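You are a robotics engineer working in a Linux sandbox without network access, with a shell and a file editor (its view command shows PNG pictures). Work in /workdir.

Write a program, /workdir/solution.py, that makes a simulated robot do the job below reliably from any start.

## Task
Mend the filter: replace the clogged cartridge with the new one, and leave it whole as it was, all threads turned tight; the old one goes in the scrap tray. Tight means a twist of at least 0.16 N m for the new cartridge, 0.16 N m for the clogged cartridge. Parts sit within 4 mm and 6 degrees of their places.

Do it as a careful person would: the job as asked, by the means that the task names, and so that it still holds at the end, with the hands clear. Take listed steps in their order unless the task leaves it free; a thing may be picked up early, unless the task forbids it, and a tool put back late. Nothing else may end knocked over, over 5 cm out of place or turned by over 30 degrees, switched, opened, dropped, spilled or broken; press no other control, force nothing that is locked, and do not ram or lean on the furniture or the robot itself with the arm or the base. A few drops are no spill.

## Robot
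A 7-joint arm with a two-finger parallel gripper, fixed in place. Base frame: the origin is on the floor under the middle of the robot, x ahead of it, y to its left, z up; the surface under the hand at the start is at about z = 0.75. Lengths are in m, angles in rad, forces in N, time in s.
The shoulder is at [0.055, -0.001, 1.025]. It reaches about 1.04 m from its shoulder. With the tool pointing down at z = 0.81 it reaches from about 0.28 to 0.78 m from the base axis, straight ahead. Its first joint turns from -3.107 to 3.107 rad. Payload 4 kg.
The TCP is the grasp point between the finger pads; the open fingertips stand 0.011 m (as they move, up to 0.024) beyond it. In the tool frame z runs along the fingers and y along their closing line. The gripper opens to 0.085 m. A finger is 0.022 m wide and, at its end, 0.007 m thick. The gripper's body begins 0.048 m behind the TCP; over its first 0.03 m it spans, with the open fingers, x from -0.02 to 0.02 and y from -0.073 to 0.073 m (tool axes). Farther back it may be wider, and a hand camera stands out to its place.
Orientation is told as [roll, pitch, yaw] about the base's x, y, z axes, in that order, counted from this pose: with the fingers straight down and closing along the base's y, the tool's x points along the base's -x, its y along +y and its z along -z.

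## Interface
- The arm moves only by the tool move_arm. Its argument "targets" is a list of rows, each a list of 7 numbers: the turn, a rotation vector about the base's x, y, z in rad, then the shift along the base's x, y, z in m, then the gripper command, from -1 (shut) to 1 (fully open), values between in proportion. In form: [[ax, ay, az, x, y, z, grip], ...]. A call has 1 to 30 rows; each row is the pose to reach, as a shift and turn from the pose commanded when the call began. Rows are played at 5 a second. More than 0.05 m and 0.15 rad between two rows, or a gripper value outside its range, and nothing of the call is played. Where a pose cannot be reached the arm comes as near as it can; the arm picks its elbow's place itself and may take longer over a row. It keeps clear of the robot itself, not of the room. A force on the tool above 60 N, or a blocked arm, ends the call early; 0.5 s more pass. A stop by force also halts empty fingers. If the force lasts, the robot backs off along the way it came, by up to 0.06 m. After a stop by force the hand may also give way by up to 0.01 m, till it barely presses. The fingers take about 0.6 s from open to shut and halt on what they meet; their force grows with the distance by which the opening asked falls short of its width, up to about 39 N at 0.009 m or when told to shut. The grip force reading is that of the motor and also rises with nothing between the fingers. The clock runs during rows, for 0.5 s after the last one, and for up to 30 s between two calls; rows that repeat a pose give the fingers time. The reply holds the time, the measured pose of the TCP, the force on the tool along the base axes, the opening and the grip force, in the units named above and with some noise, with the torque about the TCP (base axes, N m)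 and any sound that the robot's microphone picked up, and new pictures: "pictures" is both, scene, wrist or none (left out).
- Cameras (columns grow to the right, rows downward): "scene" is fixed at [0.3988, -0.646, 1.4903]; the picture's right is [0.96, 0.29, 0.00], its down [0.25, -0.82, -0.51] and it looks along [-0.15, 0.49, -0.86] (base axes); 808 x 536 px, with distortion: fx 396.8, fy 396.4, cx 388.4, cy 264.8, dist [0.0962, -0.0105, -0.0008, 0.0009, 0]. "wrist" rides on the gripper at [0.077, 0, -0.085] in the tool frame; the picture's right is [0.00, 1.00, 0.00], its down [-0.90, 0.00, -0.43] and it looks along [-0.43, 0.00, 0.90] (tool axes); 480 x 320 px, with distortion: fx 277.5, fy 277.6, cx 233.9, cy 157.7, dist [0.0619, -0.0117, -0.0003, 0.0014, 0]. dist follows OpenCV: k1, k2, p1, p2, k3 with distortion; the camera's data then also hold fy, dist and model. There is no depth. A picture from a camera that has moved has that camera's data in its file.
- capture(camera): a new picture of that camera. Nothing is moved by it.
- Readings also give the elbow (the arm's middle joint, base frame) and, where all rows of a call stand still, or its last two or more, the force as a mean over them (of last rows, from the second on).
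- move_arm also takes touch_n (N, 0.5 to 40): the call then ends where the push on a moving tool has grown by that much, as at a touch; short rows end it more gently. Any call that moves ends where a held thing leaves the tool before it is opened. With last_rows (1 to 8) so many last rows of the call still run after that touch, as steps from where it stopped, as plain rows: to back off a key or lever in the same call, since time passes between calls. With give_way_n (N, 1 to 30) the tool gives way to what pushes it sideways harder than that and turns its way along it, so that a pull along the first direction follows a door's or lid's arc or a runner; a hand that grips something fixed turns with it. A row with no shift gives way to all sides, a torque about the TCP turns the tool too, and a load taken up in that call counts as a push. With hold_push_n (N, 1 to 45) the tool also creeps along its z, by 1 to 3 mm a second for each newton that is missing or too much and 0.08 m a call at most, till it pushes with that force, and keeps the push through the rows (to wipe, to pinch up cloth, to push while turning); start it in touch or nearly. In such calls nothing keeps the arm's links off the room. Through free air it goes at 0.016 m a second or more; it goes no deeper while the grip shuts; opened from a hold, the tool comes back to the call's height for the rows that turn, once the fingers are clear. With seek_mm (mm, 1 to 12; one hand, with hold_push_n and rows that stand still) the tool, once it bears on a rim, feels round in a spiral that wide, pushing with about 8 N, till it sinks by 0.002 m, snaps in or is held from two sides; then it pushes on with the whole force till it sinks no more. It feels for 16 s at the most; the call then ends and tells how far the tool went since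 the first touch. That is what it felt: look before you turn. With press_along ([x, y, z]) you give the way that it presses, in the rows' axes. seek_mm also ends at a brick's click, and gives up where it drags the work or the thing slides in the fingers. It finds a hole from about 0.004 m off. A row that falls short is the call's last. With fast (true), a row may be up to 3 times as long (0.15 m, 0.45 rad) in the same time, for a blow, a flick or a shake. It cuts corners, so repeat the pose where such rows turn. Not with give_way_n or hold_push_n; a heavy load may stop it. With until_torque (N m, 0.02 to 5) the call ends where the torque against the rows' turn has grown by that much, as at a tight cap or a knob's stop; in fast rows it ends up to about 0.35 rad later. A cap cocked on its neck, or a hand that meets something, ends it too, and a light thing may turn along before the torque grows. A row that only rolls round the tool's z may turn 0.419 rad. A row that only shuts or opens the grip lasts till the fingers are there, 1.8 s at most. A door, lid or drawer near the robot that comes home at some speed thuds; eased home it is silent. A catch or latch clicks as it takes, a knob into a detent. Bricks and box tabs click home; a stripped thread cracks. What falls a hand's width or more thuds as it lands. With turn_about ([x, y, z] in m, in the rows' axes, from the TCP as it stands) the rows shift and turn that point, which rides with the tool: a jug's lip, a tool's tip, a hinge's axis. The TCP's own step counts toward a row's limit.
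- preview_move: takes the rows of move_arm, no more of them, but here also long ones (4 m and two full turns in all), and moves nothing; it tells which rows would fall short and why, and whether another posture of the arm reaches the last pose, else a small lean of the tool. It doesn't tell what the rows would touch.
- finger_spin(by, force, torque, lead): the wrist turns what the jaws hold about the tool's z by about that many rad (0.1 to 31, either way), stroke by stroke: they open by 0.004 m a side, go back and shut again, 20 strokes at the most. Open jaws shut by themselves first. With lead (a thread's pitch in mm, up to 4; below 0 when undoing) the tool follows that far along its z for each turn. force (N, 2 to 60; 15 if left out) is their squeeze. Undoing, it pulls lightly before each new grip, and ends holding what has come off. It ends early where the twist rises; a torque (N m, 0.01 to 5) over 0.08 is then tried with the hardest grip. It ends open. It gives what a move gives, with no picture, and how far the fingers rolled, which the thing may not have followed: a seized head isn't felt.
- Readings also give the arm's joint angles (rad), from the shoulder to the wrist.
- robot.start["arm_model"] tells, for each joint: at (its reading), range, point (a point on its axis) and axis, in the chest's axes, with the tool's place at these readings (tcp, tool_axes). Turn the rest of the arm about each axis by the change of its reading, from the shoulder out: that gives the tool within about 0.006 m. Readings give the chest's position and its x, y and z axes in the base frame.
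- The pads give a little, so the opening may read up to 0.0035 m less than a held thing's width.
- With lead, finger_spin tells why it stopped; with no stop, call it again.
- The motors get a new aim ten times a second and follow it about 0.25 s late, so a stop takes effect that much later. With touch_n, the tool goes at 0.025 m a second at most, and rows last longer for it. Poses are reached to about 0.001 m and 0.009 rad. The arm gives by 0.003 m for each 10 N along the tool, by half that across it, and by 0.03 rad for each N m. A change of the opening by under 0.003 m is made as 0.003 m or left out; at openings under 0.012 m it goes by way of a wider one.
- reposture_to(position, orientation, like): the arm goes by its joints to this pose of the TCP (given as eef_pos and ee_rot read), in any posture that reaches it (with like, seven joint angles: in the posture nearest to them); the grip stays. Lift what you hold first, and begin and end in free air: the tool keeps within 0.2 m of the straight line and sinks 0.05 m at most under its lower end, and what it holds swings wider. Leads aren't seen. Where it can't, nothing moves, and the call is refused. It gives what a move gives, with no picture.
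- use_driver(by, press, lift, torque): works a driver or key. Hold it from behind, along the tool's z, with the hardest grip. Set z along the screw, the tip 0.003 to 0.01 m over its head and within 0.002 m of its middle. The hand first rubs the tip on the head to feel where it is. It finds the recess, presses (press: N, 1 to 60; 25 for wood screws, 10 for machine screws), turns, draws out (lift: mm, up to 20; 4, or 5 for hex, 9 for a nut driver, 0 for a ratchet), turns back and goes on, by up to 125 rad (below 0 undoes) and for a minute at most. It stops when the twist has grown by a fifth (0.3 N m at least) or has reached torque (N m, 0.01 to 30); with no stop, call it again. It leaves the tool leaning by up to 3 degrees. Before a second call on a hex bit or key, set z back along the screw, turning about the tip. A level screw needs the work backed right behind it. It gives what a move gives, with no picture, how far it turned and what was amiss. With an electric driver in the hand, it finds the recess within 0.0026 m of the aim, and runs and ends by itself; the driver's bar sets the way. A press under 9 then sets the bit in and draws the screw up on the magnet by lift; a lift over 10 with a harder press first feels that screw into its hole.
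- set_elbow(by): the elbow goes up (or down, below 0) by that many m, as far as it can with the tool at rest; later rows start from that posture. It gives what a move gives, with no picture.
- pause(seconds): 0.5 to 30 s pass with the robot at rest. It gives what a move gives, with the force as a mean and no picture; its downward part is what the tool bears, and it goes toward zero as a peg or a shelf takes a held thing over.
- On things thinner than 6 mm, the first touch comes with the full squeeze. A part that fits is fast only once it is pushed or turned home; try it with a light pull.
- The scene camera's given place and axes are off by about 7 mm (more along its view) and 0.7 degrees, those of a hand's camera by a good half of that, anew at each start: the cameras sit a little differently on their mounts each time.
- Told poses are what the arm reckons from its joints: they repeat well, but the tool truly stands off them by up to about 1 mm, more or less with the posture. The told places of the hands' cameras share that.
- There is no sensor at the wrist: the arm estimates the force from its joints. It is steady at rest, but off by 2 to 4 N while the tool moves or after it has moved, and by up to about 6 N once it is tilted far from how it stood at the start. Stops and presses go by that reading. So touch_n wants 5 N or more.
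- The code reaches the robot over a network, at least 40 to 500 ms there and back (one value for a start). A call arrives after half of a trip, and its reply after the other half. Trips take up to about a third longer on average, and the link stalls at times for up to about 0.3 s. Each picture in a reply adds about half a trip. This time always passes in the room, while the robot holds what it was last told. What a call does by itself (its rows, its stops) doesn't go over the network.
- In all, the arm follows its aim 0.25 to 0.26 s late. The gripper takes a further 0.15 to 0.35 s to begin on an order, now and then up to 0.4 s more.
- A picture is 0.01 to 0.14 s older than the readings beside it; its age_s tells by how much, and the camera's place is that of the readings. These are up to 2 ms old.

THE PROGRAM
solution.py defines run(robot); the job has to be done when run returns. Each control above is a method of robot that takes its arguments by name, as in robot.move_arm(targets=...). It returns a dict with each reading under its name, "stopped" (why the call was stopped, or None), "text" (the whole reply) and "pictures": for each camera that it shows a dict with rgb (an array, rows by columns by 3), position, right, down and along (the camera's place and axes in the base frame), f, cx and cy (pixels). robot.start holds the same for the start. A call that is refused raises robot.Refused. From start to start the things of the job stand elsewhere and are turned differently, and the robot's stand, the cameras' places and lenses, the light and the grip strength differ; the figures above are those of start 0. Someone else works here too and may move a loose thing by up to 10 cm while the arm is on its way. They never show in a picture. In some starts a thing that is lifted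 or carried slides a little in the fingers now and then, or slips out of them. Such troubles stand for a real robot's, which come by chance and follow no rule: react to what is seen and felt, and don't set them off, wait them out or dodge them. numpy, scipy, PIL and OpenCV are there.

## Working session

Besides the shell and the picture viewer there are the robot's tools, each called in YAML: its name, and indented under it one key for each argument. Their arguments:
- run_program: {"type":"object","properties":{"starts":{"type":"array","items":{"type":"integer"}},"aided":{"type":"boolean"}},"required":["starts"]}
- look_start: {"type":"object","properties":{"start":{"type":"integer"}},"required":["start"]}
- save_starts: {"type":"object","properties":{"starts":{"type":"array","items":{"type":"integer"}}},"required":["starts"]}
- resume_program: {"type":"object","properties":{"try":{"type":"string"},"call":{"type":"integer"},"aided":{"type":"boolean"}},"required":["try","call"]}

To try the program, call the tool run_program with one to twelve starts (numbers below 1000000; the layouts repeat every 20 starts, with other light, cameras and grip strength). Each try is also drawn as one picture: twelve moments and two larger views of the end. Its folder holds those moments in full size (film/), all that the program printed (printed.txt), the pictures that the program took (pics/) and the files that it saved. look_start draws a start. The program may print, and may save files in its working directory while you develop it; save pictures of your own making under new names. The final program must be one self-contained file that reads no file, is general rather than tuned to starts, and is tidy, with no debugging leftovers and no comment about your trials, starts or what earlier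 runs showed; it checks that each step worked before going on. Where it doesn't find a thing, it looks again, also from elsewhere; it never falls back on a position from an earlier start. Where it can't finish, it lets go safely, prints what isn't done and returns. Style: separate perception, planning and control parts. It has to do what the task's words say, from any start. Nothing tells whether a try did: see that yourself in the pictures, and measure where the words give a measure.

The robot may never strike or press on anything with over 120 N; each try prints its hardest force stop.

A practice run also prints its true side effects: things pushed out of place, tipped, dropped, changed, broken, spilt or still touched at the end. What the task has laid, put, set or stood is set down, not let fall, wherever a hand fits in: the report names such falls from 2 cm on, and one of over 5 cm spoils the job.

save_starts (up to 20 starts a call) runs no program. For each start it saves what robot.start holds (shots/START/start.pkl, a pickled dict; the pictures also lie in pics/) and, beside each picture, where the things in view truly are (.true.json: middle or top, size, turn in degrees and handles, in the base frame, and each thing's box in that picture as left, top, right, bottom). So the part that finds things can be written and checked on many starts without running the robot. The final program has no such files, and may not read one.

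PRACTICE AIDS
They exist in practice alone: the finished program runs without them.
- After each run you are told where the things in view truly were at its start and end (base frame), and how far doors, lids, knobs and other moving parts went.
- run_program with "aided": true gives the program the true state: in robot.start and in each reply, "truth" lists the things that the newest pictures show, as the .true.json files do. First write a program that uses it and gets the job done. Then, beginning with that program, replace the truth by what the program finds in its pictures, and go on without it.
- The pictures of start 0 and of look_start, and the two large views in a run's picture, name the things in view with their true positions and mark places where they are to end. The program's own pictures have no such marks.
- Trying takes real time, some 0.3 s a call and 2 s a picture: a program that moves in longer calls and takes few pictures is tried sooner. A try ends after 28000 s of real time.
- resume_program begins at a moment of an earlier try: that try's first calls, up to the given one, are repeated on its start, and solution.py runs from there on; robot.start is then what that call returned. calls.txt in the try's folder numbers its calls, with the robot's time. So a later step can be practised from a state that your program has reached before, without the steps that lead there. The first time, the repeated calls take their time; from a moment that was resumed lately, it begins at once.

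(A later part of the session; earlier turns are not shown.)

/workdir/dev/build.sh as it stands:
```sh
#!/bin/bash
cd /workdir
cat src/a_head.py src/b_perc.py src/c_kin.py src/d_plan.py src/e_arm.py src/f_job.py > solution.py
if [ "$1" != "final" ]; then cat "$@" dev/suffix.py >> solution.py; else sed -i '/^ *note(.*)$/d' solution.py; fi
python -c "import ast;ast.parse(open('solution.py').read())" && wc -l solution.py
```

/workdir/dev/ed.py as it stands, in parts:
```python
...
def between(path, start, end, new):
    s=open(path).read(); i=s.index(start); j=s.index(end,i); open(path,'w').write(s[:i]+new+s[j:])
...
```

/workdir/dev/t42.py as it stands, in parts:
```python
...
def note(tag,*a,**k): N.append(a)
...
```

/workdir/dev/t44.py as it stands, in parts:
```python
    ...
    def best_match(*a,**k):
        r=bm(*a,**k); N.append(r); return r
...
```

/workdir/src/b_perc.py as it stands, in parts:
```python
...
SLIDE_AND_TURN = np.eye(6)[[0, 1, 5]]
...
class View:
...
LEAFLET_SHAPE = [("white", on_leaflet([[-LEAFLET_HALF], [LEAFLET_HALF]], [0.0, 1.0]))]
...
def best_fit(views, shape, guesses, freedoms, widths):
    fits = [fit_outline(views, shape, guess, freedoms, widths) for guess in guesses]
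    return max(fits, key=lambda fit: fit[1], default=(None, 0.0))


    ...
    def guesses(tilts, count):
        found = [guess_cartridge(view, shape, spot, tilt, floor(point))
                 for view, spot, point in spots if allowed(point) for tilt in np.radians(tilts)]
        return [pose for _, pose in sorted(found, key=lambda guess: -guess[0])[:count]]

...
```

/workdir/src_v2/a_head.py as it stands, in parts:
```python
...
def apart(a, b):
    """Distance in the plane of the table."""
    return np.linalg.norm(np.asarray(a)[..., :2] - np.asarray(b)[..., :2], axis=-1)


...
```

```bash
cd /workdir && cat src/a_head.py; cat dev/pt.py dev/mksurv.py dev/ed.py
```

```text
"""Replace the clogged cartridge of a clay water filter.

The new cartridge is stood upright, the lid is set aside, the clogged cartridge is
unscrewed and stood in the scrap tray, the new one is screwed on tight and the lid
is put back.  The file has four parts: geometry, perception, planning and control.
"""
from contextlib import suppress
from copy import copy
from dataclasses import dataclass, replace
from itertools import product

import cv2
import numpy as np
from scipy.optimize import least_squares
from scipy.spatial.transform import Rotation

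# =============================================================================
# Geometry
# =============================================================================

TABLE_Z = 0.75
UP = np.array([0.0, 0.0, 1.0])
TOOL_DOWN = np.diag([-1.0, 1.0, -1.0])
MAX_OPENING = 0.085

SHOULDER = np.array([0.055, 0.0, 1.025])
UPPER_ARM, FOREARM, HAND_LENGTH = 0.421, 0.314, 0.309
MAX_REACH = 0.722                       # from the shoulder to the wrist
CAMERA_AT = np.array([0.077, 0.0, -0.085])
CAMERA_AXIS = np.array([-0.431, 0.0, 0.902])
CAMERA_SLANT = np.arcsin(0.431)


def unit(v):
    return v / np.maximum(np.linalg.norm(v, axis=-1, keepdims=True), 1e-12)


def wrap(angle):
    return (angle + np.pi) % (2 * np.pi) - np.pi


def turn(rotvec):
    return Rotation.from_rotvec(rotvec).as_matrix()


def turn_between(a, b):
    """Rotation vector, in base axes, that takes orientation a to orientation b."""
    return Rotation.from_matrix(b @ a.T).as_rotvec()


def bearing(angle):
    angle = np.asarray(angle, float)
    return np.stack([np.cos(angle), np.sin(angle), np.zeros_like(angle)], -1)


def at_height(xy, z):
    xy = np.asarray(xy, float)[..., :2]
    return np.concatenate([xy, np.broadcast_to(z, xy.shape[:-1])[..., None]], -1)


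def apart(a, b):
    """Distance in the plane of the table."""
    return np.linalg.norm(np.asarray(a)[..., :2] - np.asarray(b)[..., :2], axis=-1)


def azimuth(point):
    point = np.asarray(point)
    return np.arctan2(point[..., 1] - SHOULDER[1], point[..., 0] - SHOULDER[0])


def tool_axes(heading, lean=0.0):
    """Tool down with its camera facing the heading, the fingers leant that way."""
    return turn(UP * heading) @ turn([0.0, -lean, 0.0]) @ TOOL_DOWN


def swing_and_heading(axes):
    """Splits a tool orientation into a tilt about a level axis and a heading."""
    pivot = np.cross(-UP, axes[:, 2])
    swing = unit(pivot) * np.arctan2(np.linalg.norm(pivot), -axes[2, 2])
    upright = turn(-swing) @ axes
    return swing, np.arctan2(-upright[1, 0], -upright[0, 0])


@dataclass
class Pose:
    p: np.ndarray
    R: np.ndarray

    def shifted(self, by):
        return Pose(self.p + by, self.R)

    def advanced(self, by):
        return self.shifted(by * self.R[:, 2])

    @property
    def wrist(self):
        return self.p - HAND_LENGTH * self.R[:, 2]

    def moved(self, twist):
        """Shifted by the twist's first three numbers and turned by its last three."""
        return Pose(self.p + twist[:3], turn(twist[3:]) @ self.R)

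    def place(self, points):
        return self.p + points @ self.R.T

    def compose(self, other):
        return Pose(self.place(other.p), self.R @ other.R)

    def inverse(self):
        return Pose(-self.p @ self.R, self.R.T)


def upright(xy, z=TABLE_Z, yaw=0.0):
    return Pose(at_height(xy, z), turn(UP * yaw))


def ring(radius, z, count=48):
    return at_height(radius * bearing(np.arange(count) * 2 * np.pi / count), z)


def fingertip_depth(opening):
    """How far the fingertips stand beyond the TCP."""
    return 0.024 - 0.013 * (opening / MAX_OPENING) ** 3


# The parts, each in a frame whose origin is the middle of its foot.
POT_RADIUS, POT_FOOT_RADIUS, POT_HEIGHT = 0.097, 0.080, 0.140
BOWL_HEIGHTS, BOWL_RADII = (0.012, 0.055, POT_HEIGHT), (0.068, 0.081, 0.084)
LID_HEIGHT, LID_DOME, LID_EDGE, LID_PLUG = 0.053, 0.027, 0.013, 0.008
KNOB_WIDTH = 0.036
SEAT_HEIGHT, STUD_HEIGHT = 0.021, 0.032
WASHER_RADIUS, STUD_RADIUS = 0.016, 0.006
CARTRIDGE_LENGTH, BODY_RADIUS, CAP_RADIUS, CAP_LENGTH = 0.107, 0.025, 0.027, 0.018
TRAY_HALF, TRAY_HEIGHT, TRAY_FLOOR = np.array([0.075, 0.065]), 0.035, 0.004
LEAFLET_HALF, LEAFLET_HEIGHT, LEAFLET_LEAN, LEAFLET_DEPTH = 0.21, 0.265, 0.135, 0.195
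RIM_Z = TABLE_Z + POT_HEIGHT
LID_ON_Z = RIM_Z - LID_PLUG
SEAT_Z = TABLE_Z + SEAT_HEIGHT
THREAD_LENGTH, THREAD_PITCH, THREAD_ANGLE = 0.005, 0.0018, 6 * np.pi


def lying(middle, yaw):
    """A cartridge on its side, its round end towards yaw."""
    R = turn(UP * yaw) @ turn([0.0, np.radians(92), 0.0])
    return Pose(at_height(middle, TABLE_Z + 0.026) - R[:, 2] * CARTRIDGE_LENGTH / 2, R)


def middle_of(cartridge):
    return cartridge.advanced(CARTRIDGE_LENGTH / 2).p


def tilt_of(part):
    return np.arccos(np.clip(part.R[2, 2], -1, 1))


def stands(part):
    return tilt_of(part) < 0.1


def leans(part):
    return not stands(part) and abs(part.R[2, 2]) > 0.12


def righted(part):
    """The part swung upright about its foot by the shortest way."""
    return Pose(part.p, turn(-swing_and_heading(part.R @ TOOL_DOWN)[0]) @ part.R)


def settled(part, floor):
    """How a part comes to rest when it is let go in this pose just over a floor."""
    if tilt_of(part) < 0.45:
        return upright(part.p, floor)
    yaw = np.arctan2(part.R[1, 2], part.R[0, 2])
    return lying(middle_of(part), yaw).shifted(UP * (floor - TABLE_Z))


def prism_gap(across, above):
    """Signed distance to a solid, from the distances to its side and to its end."""
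    return (np.hypot(np.maximum(across, 0), np.maximum(above, 0))
            + np.minimum(np.maximum(across, above), 0))


def cartridge_gap(cartridge, points):
    local = cartridge.inverse().place(points)
    radial, along = np.hypot(local[..., 0], local[..., 1]), local[..., 2]
    body = prism_gap(radial - BODY_RADIUS + 0.012,
                     np.maximum(along - CARTRIDGE_LENGTH + 0.012, 0.012 - along)) - 0.012
    return np.minimum(body, prism_gap(radial - CAP_RADIUS, np.maximum(along - CAP_LENGTH, -along)))


def polygon(places):
    """Corners of the convex outline of places in the plane."""
    return cv2.convexHull(places.astype(np.float32)).reshape(-1, 2).astype(float)


def table_margin(table, points):
    """How far inside the table's edge the points lie."""
    inward = unit(np.roll(table, -1, 0) - table) @ np.array([[0.0, 1.0], [-1.0, 0.0]])
    inward *= np.sign(((table.mean(0) - table) * inward).sum(1))[:, None]
    return (np.asarray(points)[..., :2] @ inward.T - (table * inward).sum(1)).min(-1)


def pot_gap(pot, points):
    off, high = apart(points, pot.p), points[..., 2] - TABLE_Z
    hollow = np.minimum(np.interp(high, BOWL_HEIGHTS, BOWL_RADII) - off, high - BOWL_HEIGHTS[0])
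    wall = np.interp(high, (0.0, 0.05), (POT_FOOT_RADIUS, POT_RADIUS))
    return np.min([np.maximum(prism_gap(off - wall, high - POT_HEIGHT), hollow),
                   prism_gap(off - WASHER_RADIUS, high - SEAT_HEIGHT),
                   prism_gap(off - STUD_RADIUS, high - STUD_HEIGHT)], axis=0)


def lid_gap(lid, points):
    local = lid.inverse().place(points)
    off, high = np.hypot(local[..., 0], local[..., 1]), local[..., 2]
    dome = np.interp(off, (0.0, POT_RADIUS), (LID_DOME + 0.003, LID_EDGE + 0.003))
    return np.minimum(prism_gap(off - POT_RADIUS, np.maximum(high - dome, -high)),
                      prism_gap(off - KNOB_WIDTH / 2, np.maximum(high - LID_HEIGHT, -high)))


def tray_gap(tray, points):
    local = tray.inverse().place(points)
    off = prism_gap(*np.moveaxis(np.abs(local[..., :2]) - TRAY_HALF, -1, 0))
    hollow = np.minimum(-off - 0.005, local[..., 2] - TRAY_FLOOR)
    return np.maximum(prism_gap(off, local[..., 2] - TRAY_HEIGHT), hollow)


def leaflet_gap(leaflet, points):
    x, y, high = np.moveaxis(leaflet.inverse().place(points), -1, 0)
    face = (high * LEAFLET_LEAN - y * LEAFLET_HEIGHT) / np.hypot(LEAFLET_LEAN, LEAFLET_HEIGHT)
    return prism_gap(np.abs(x) - LEAFLET_HALF,
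                     np.max([face, -y, y - LEAFLET_DEPTH, high - LEAFLET_HEIGHT], 0))


@dataclass
class Layout:
    """Where things are; None for what is in the hand, on the stud or not known."""
    table: np.ndarray = None
    pot: Pose = None
    lid: Pose = None
    tray: Pose = None
    leaflet: Pose = None
    new: Pose = None
    old: Pose = None
    taken: tuple = ()                   # places where something unseen has been felt

    @property
    def lid_is_aside(self):
        return self.lid is not None and stands(self.lid) and self.lid.p[2] < TABLE_Z + 0.01

    def in_pot(self, point):
        return apart(point, self.pot.p) < BOWL_RADII[-1]

    def in_tray(self, point):
        return bool(self.tray) and np.all(np.abs(self.tray.inverse().place(point)[:2]) < TRAY_HALF)

    def rests_in_tray(self, cartridge):
        return not leans(cartridge) and all(self.in_tray(cartridge.advanced(along).p)
                                            for along in (0.0, CARTRIDGE_LENGTH))

    def floor(self, point):
        """Height of what a thing at this place would rest on."""
        return TABLE_Z + max(BOWL_HEIGHTS[0] * self.in_pot(point), TRAY_FLOOR * self.in_tray(point))

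    def gap(self, points):
        """Distance from the points to the nearest thing on the table."""
        things = ((self.pot, pot_gap), (self.lid, lid_gap), (self.tray, tray_gap),
                  (self.leaflet, leaflet_gap), (self.new, cartridge_gap), (self.old, cartridge_gap))
        return np.min([gap(thing, points) for thing, gap in things if thing], axis=0)

    def floor_gap(self, places):
        return np.min([self.gap(at_height(places, TABLE_Z + z)) for z in (0.002, 0.026)], axis=0)

import sys,time; sys.path.insert(0,'/workdir/dev')
from data import *
def note(*a,**k): pass
exec(open('/workdir/src/a_head.py').read()+open('/workdir/src/b_perc.py').read()+open('/workdir/src/c_kin.py').read()+open('/workdir/src/d_plan.py').read())
def tool(r): return Pose(np.array(r['eef_pos']),Rotation.from_euler('xyz',r['ee_rot']).as_matrix()@TOOL_DOWN)
def mkview(r,op): return View(r['pictures']['wrist'],op,tool(r),r['grip_width'])
def draw(view,items,scale=1):
    im=cv2.resize((view.rgb[:,:,::-1]*(0.5+0.5*view.clear[...,None])*255).astype('u1'),None,fx=scale,fy=scale,interpolation=cv2.INTER_CUBIC)
    for shape,pose in items:
        for m,c in shape:
            if m is None: continue
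            for q in view.project(outline(view,pose.place(c))[0]):
                if np.abs(q).max()<3000: cv2.circle(im,tuple(np.round((q+0.5)*scale-0.5).astype(int).tolist()),0,(0,255,0),-1)
    return im
def tile(ims,cols,out='/workdir/dev/a.png'):
    ims=list(ims)
    while len(ims)%cols: ims.append(ims[0]*0)
    cv2.imwrite(out,np.vstack([np.hstack(ims[i:i+cols]) for i in range(0,len(ims),cols)]))
np.set_printoptions(precision=1,suppress=True,linewidth=200)
def load2(d):
    L=pickle.load(open(d+'/log2.pkl','rb')); T={}; out=[]; last=None
    for tag,name,kw,r in L:
        for t in r.get('truth') or []:
            if 'centre' in t: T[t['name']]=t
        if 'eef_pos' in r: last=r
        r=dict(r)
        for k in ('eef_pos','ee_rot','grip_width'): r[k]=last[k]
        r['pictures']={c:dict(p,rgb=cv2.imdecode(p['rgb'],1)) for c,p in r['pictures'].items()}
        out.append((tag,r,dict(T)))
    return out
def calib(L):
    op=Optics(np.zeros(6)); S=[(r,T) for tag,r,T in L if (tag.endswith('survey') or 'look_from' in tag) and r['pictures']]
    calibrate([mkview(r,op) for r,T in S],upright(S[-1][1]['clay filter lid']['centre'],0.882))
    return op
def crop(view,items,centre,scale=4,w=480,h=480):
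    im=draw(view,items,scale); q=(view.project(np.asarray(centre,float))*scale).astype(int)
    im=cv2.copyMakeBorder(im,1000,1000,1000,1000,0); return im[q[1]+1000-h//2:q[1]+1000+h//2,q[0]+1000-w//2:q[0]+1000+w//2]
def survey_layout(L,op,T):
    S=[(r,t) for tag,r,t in L if (tag.endswith('survey') or 'look_from' in tag) and r['pictures']]
    V=[mkview(r,op) for r,_ in S[:4]]
    pot=upright(T['clay filter pot']['centre']); lid0=upright(pot.p,LID_ON_Z); leaf=find_leaflet(V,pot)
    things=[np.vstack([lid0.place(LID_SHAPE[0][1]), pot.place(ring(0.08, 0.0))])]+([leaf.place(LEAFLET_SHAPE[0][1])] if leaf else [])
    t=T['clay filter lid']; lid=upright(t['centre'],t['foot_top_z'][0]) if t['tilt']<3 else None
    t=T['scrap tray']
    return Layout(find_table(V,pot,things),pot,lid,upright(t['centre'],yaw=np.radians(t['yaw'])),leaf)
def surv(path):
    s=pickle.load(open(path,'rb')); op=Optics(s['mount'],s['hue'])
    V=[mkview(r,op) for r in s['R']]; lid=upright(s['lid'],LID_ON_Z); pot=upright(lid.p); leaf=s['leaf'] and Pose(*s['leaf'])
    things=[np.vstack([lid.place(LID_SHAPE[0][1]), pot.place(ring(0.08, 0.0))])]+([leaf.place(LEAFLET_SHAPE[0][1])] if leaf else [])
    return V,pot,leaf,things,s['T']
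# caches the four overviews with calibration for every logged survey
exec(open('/workdir/dev/pt.py').read())
import glob, os, multiprocessing as mp
cv2.setNumThreads(1)
os.makedirs('/workdir/dev/surv',exist_ok=True)
def one(d):
    out='/workdir/dev/surv/'+d.split('/')[-1]+'.pkl'
    if os.path.exists(out): return
    L=load2(d)
    S=[(r,T) for tag,r,T in L[:22] if (tag.endswith('survey') or 'look_from' in tag or tag.endswith('survey/look')) and r['pictures']]
    if len(S)<6: return
    op=Optics(np.zeros(6)); T=S[5][1]
    V=[mkview(r,op) for r,_ in S[:6]]
    lid,sup=calibrate(V,upright(T['clay filter lid']['centre'],0.882))
    if sup<0.7: return
    leaf=find_leaflet(V[:4],upright(lid.p))
    R=[{k:r[k] for k in ('pictures','eef_pos','ee_rot','grip_width')} for r,_ in S[:6]]
    pickle.dump(dict(R=R,mount=op.mount,hue=op.balance,lid=lid.p,leaf=leaf and (leaf.p,leaf.R),T=T),open(out,'wb'))
with mp.Pool() as p: p.map(one,sorted(d[:-9] for d in glob.glob('runs/0*/log2.pkl')))
def sub(path, old, new):
    s=open(path).read(); assert s.count(old)==1,(path,old,s.count(old)); open(path,'w').write(s.replace(old,new))
def between(path, start, end, new):
    s=open(path).read(); i=s.index(start); j=s.index(end,i); open(path,'w').write(s[:i]+new+s[j:])
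A,B,C,D,E,F=['/workdir/src/'+x for x in ('a_head.py','b_perc.py','c_kin.py','d_plan.py','e_arm.py','f_job.py')]
```

```bash
cd /workdir && python - <<'E'
exec(open('/workdir/dev/ed.py').read())
between(B,"    guess, score = best_match(views, \"white\", inside, outside, places, yaws)\n    if score < 0.3:","def likeness",'''    guesses = []
    for _ in range(4):
        guess, score = best_match(views, "white", inside, outside, places, yaws)
        if score < 0.3:
            break
        guesses.append(guess)
        places = places[apart(places, guess.p) > 0.08]
    leaflet, support = best_fit(views, LEAFLET_SHAPE, guesses, SLIDE_AND_TURN, (10, 6, 3, 3))
    note('leaflet', support)
    return leaflet if support > 0.35 else next(iter(guesses), None)


''')
E
time python dev/t44.py
```

```text
('044_start257', 0.67, [0.69], (array([ 662., -246.]), -89), array([1.1, 1. , 0.9]))
('043_start257', 0.68, [0.7], (array([ 662., -246.]), -89), array([1.1, 1. , 0.9]))
('028_start217', 0.69, [0.68], (array([ 661., -247.]), -89), array([1., 1., 1.]))
('033_start237', 0.71, [0.7], (array([ 663., -246.]), -89), array([1.1, 1. , 0.9]))

('023_start77', 0.72, [0.68], (array([ 662., -248.]), -89), array([1., 1., 1.]))
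('028_start217', 0.69, [0.68], (array([ 661., -247.]), -89), array([1., 1., 1.]))
('044_start277', 0.71, [0.68], (array([ 661., -248.]), -89), array([1., 1., 1.]))
('044_start257', 0.67, [0.69], (array([ 662., -246.]), -89), array([1.1, 1. , 0.9]))
('046_start317', 0.74, [0.69], (array([ 661., -247.]), -89), array([1., 1., 1.]))
('024_start117', 0.77, [0.7], (array([ 663., -247.]), -89), array([0.9, 1. , 1. ]))
real	4m56.552s
user	9m39.374s
sys	0m1.252s
```

```bash
cd /workdir && cp -r src src_v3 && dev/build.sh /dev/null && python -c "import ast;ast.parse(open('solution.py').read())" && wc -l solution.py
```

```text
2149 solution.py
2149 solution.py
```

run_program:
  starts: [314,348,349,350,351,352,353,354,355,356,357,358]
  aided: true

```text
start 314: the program ran to its end; ended at 564 s after 147 calls; force stops 0; side effects: none; picture: runs/047_start314/film.png
truly, at the start (base frame, m): clay filter pot middle [0.546, 0.413, 0.82], turned -81.0 degrees; clay filter lid middle [0.546, 0.413, 0.908], turned -81.0 degrees; new cartridge middle [0.879, 0.306, 0.776], turned -25.0 degrees; scrap tray top [0.696, 0.177, 0.754], turned -140.0 degrees
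truly, at the end (base frame, m): clay filter pot middle [0.545, 0.413, 0.82], turned -86.0 degrees; clay filter lid middle [0.546, 0.414, 0.908], turned -81.0 degrees; clogged cartridge middle [0.697, 0.18, 0.807], turned 130.0 degrees; scrap tray top [0.696, 0.177, 0.754], turned -140.0 degrees; scrap tray middle [0.696, 0.177, 0.767], turned -140.0 degrees; leaflet middle [0.822, 0.645, 0.883], turned -41.0 degrees
Done.

start 348: the program ran to its end; ended at 525 s after 148 calls; force stops 0; side effects: none; picture: runs/047_start348/film.png
truly, at the start (base frame, m): clay filter pot middle [0.285, -0.373, 0.82], turned 176.0 degrees; clay filter lid middle [0.285, -0.373, 0.908], turned 176.0 degrees; new cartridge middle [0.176, -0.59, 0.776], turned 20.0 degrees; scrap tray top [0.026, -0.477, 0.754], turned -127.0 degrees
truly, at the end (base frame, m): clay filter pot middle [0.285, -0.374, 0.82], turned 176.0 degrees; clay filter lid middle [0.286, -0.374, 0.908], turned 176.0 degrees; clogged cartridge middle [0.027, -0.472, 0.807], turned 24.0 degrees; scrap tray top [0.026, -0.477, 0.754], turned -127.0 degrees; leaflet middle [0.514, -0.615, 0.883], turned -127.0 degrees; scrap tray middle [0.026, -0.477, 0.767], turned -127.0 degrees
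TROUBLE 26 a part has slipped out of the fingers
Done.

start 349: the program ran to its end; ended at 509 s after 126 calls; force stops 0; side effects: none; picture: runs/047_start349/film.png
truly, at the start (base frame, m): clay filter pot middle [0.347, -0.421, 0.82], turned 179.0 degrees; clay filter lid middle [0.347, -0.421, 0.908], turned 179.0 degrees; new cartridge middle [0.219, -0.68, 0.776], turned -2.0 degrees; scrap tray top [0.088, -0.518, 0.754], turned -157.0 degrees; scrap tray middle [0.088, -0.518, 0.767], turned -157.0 degrees
truly, at the end (base frame, m): clay filter pot middle [0.347, -0.421, 0.82], turned 179.0 degrees; clay filter lid middle [0.347, -0.422, 0.908], turned 179.0 degrees; clogged cartridge middle [0.09, -0.521, 0.807], turned 31.0 degrees; scrap tray top [0.088, -0.519, 0.754], turned -157.0 degrees; scrap tray middle [0.088, -0.519, 0.767], turned -157.0 degrees; leaflet middle [0.623, -0.63, 0.883], turned -135.0 degrees
Done.

start 350: the program ran to its end; ended at 515 s after 128 calls; force stops 0; side effects: none; picture: runs/047_start350/film.png
truly, at the start (base frame, m): clay filter pot middle [0.351, -0.305, 0.82], turned -169.0 degrees; clay filter lid middle [0.351, -0.305, 0.908], turned -169.0 degrees; new cartridge middle [0.246, -0.648, 0.776], turned 24.0 degrees; scrap tray top [0.134, -0.426, 0.754], turned -121.0 degrees
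truly, at the end (base frame, m): clay filter pot middle [0.351, -0.305, 0.82], turned -169.0 degrees; clay filter lid middle [0.35, -0.305, 0.908], turned -169.0 degrees; clogged cartridge middle [0.136, -0.426, 0.807], turned 38.0 degrees; scrap tray top [0.134, -0.426, 0.754], turned -121.0 degrees; scrap tray middle [0.134, -0.426, 0.767], turned -121.0 degrees; leaflet middle [0.597, -0.583, 0.883], turned -132.0 degrees
Done.

start 351: the program ran to its end; ended at 479 s after 125 calls; force stops 0; side effects: none; picture: runs/047_start351/film.png
truly, at the start (base frame, m): clay filter pot middle [0.247, -0.379, 0.82], turned -133.0 degrees; clay filter lid middle [0.247, -0.379, 0.908], turned -133.0 degrees; new cartridge middle [0.148, -0.68, 0.776], turned 131.0 degrees; scrap tray top [0.068, -0.515, 0.754], turned -147.0 degrees
truly, at the end (base frame, m): clay filter pot middle [0.247, -0.38, 0.82], turned -133.0 degrees; clay filter lid middle [0.246, -0.38, 0.908], turned -133.0 degrees; clogged cartridge middle [0.069, -0.516, 0.807], turned 84.0 degrees; scrap tray top [0.068, -0.515, 0.754], turned -147.0 degrees; scrap tray middle [0.068, -0.515, 0.767], turned -147.0 degrees
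Done.

start 352: the program ran to its end; ended at 513 s after 140 calls; force stops 0; side effects: none; picture: runs/047_start352/film.png
truly, at the start (base frame, m): clay filter pot middle [0.37, -0.506, 0.82], turned -158.0 degrees; clay filter lid middle [0.37, -0.506, 0.908], turned -158.0 degrees; new cartridge middle [0.255, -0.706, 0.776], turned -122.0 degrees; scrap tray top [0.077, -0.538, 0.754], turned -132.0 degrees
truly, at the end (base frame, m): clay filter pot middle [0.37, -0.506, 0.82], turned -158.0 degrees; clay filter lid middle [0.37, -0.507, 0.908], turned -158.0 degrees; clogged cartridge middle [0.079, -0.538, 0.807], turned 38.0 degrees; scrap tray top [0.077, -0.538, 0.754], turned -132.0 degrees; leaflet middle [0.636, -0.642, 0.883], turned -127.0 degrees; scrap tray middle [0.077, -0.538, 0.767], turned -132.0 degrees
Done.

start 353: the program ran to its end; ended at 554 s after 153 calls; force stops 0; side effects: none; picture: runs/047_start353/film.png
truly, at the start (base frame, m): clay filter pot middle [0.343, -0.446, 0.82], turned -112.0 degrees; clay filter lid middle [0.343, -0.446, 0.908], turned -112.0 degrees; new cartridge middle [0.228, -0.682, 0.776], turned 0.0 degrees; scrap tray top [0.107, -0.554, 0.754], turned -112.0 degrees
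truly, at the end (base frame, m): clay filter lid middle [0.344, -0.446, 0.908], turned -114.0 degrees; clogged cartridge middle [0.107, -0.553, 0.807], turned 103.0 degrees; scrap tray top [0.107, -0.554, 0.754], turned -112.0 degrees; leaflet middle [0.594, -0.585, 0.883], turned -137.0 degrees; scrap tray middle [0.107, -0.554, 0.767], turned -112.0 degrees
TROUBLE 125 a part has slipped out of the fingers
Done.

start 354: the program ran to its end; ended at 591 s after 156 calls; force stops 0; side effects: none; picture: runs/047_start354/film.png
truly, at the start (base frame, m): clay filter pot middle [0.546, 0.413, 0.82], turned -81.0 degrees; clay filter lid middle [0.546, 0.413, 0.908], turned -81.0 degrees; new cartridge middle [0.879, 0.306, 0.776], turned -25.0 degrees; scrap tray top [0.696, 0.177, 0.754], turned -140.0 degrees
truly, at the end (base frame, m): clay filter pot middle [0.544, 0.413, 0.82], turned -90.0 degrees; clay filter lid middle [0.544, 0.413, 0.908], turned -82.0 degrees; clogged cartridge middle [0.697, 0.179, 0.807], turned 130.0 degrees; scrap tray top [0.696, 0.178, 0.754], turned -140.0 degrees; scrap tray middle [0.696, 0.178, 0.767], turned -140.0 degrees; leaflet middle [0.822, 0.645, 0.883], turned -41.0 degrees
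Done.

start 355: the program ran to its end; ended at 543 s after 168 calls; force stops 0; side effects: none; picture: runs/047_start355/film.png
truly, at the start (base frame, m): clay filter pot middle [0.269, -0.51, 0.82], turned -169.0 degrees; clay filter lid middle [0.269, -0.51, 0.908], turned -169.0 degrees; new cartridge middle [0.133, -0.748, 0.776], turned 53.0 degrees; scrap tray top [-0.004, -0.595, 0.754], turned -122.0 degrees; scrap tray middle [-0.004, -0.595, 0.767], turned -122.0 degrees
truly, at the end (base frame, m): clay filter pot middle [0.269, -0.51, 0.82], turned -169.0 degrees; clay filter lid middle [0.27, -0.511, 0.908], turned -169.0 degrees; clogged cartridge middle [-0.003, -0.596, 0.807], turned 41.0 degrees; scrap tray top [-0.004, -0.595, 0.754], turned -122.0 degrees; leaflet middle [0.52, -0.628, 0.883], turned -136.0 degrees; scrap tray middle [-0.004, -0.595, 0.767], turned -122.0 degrees
TROUBLE 90 a part has slipped out of the fingers
TROUBLE 140 a part has slipped out of the fingers
Done.

start 356: the program ran to its end; ended at 497 s after 129 calls; force stops 0; side effects: none; picture: runs/047_start356/film.png
truly, at the start (base frame, m): clay filter pot middle [0.423, -0.416, 0.82], turned 173.0 degrees; clay filter lid middle [0.423, -0.416, 0.908], turned 173.0 degrees; new cartridge middle [0.271, -0.778, 0.776], turned 70.0 degrees; scrap tray top [0.216, -0.608, 0.754], turned -172.0 degrees
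truly, at the end (base frame, m): clay filter pot middle [0.422, -0.416, 0.82], turned 173.0 degrees; clay filter lid middle [0.423, -0.417, 0.908], turned 173.0 degrees; clogged cartridge middle [0.217, -0.61, 0.807], turned 28.0 degrees; scrap tray top [0.216, -0.609, 0.754], turned -172.0 degrees; scrap tray middle [0.216, -0.609, 0.767], turned -172.0 degrees; leaflet middle [0.553, -0.749, 0.883], turned -137.0 degrees
Done.

start 357: the program ran to its end; ended at 494 s after 129 calls; force stops 0; side effects: none; picture: runs/047_start357/film.png
truly, at the start (base frame, m): clay filter pot middle [0.494, -0.093, 0.82], turned -40.0 degrees; clay filter lid middle [0.494, -0.093, 0.908], turned -40.0 degrees; new cartridge middle [0.53, -0.324, 0.776], turned 169.0 degrees; scrap tray top [0.342, -0.455, 0.754], turned -88.0 degrees; scrap tray middle [0.342, -0.455, 0.767], turned -88.0 degrees
truly, at the end (base frame, m): clay filter pot middle [0.492, -0.093, 0.82], turned -40.0 degrees; clay filter lid middle [0.493, -0.093, 0.908], turned -40.0 degrees; clogged cartridge middle [0.343, -0.455, 0.807], turned 156.0 degrees; leaflet middle [0.757, -0.246, 0.883], turned -89.0 degrees
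Done.

start 358: the program ran to its end; ended at 584 s after 166 calls; force stops 0; side effects: none; picture: runs/047_start358/film.png
truly, at the start (base frame, m): clay filter pot middle [0.41, -0.504, 0.82], turned -158.0 degrees; clay filter lid middle [0.41, -0.504, 0.908], turned -158.0 degrees; new cartridge middle [0.314, -0.759, 0.776], turned 9.0 degrees; scrap tray top [0.195, -0.635, 0.754], turned -150.0 degrees
truly, at the end (base frame, m): clay filter pot middle [0.41, -0.503, 0.82], turned -165.0 degrees; clay filter lid middle [0.41, -0.503, 0.908], turned -158.0 degrees; clogged cartridge middle [0.198, -0.635, 0.807], turned 41.0 degrees; scrap tray top [0.195, -0.635, 0.754], turned -150.0 degrees; leaflet middle [0.61, -0.744, 0.883], turned -126.0 degrees; scrap tray middle [0.195, -0.635, 0.767], turned -150.0 degrees
TROUBLE 41 a part has slipped out of the fingers
Done.
```

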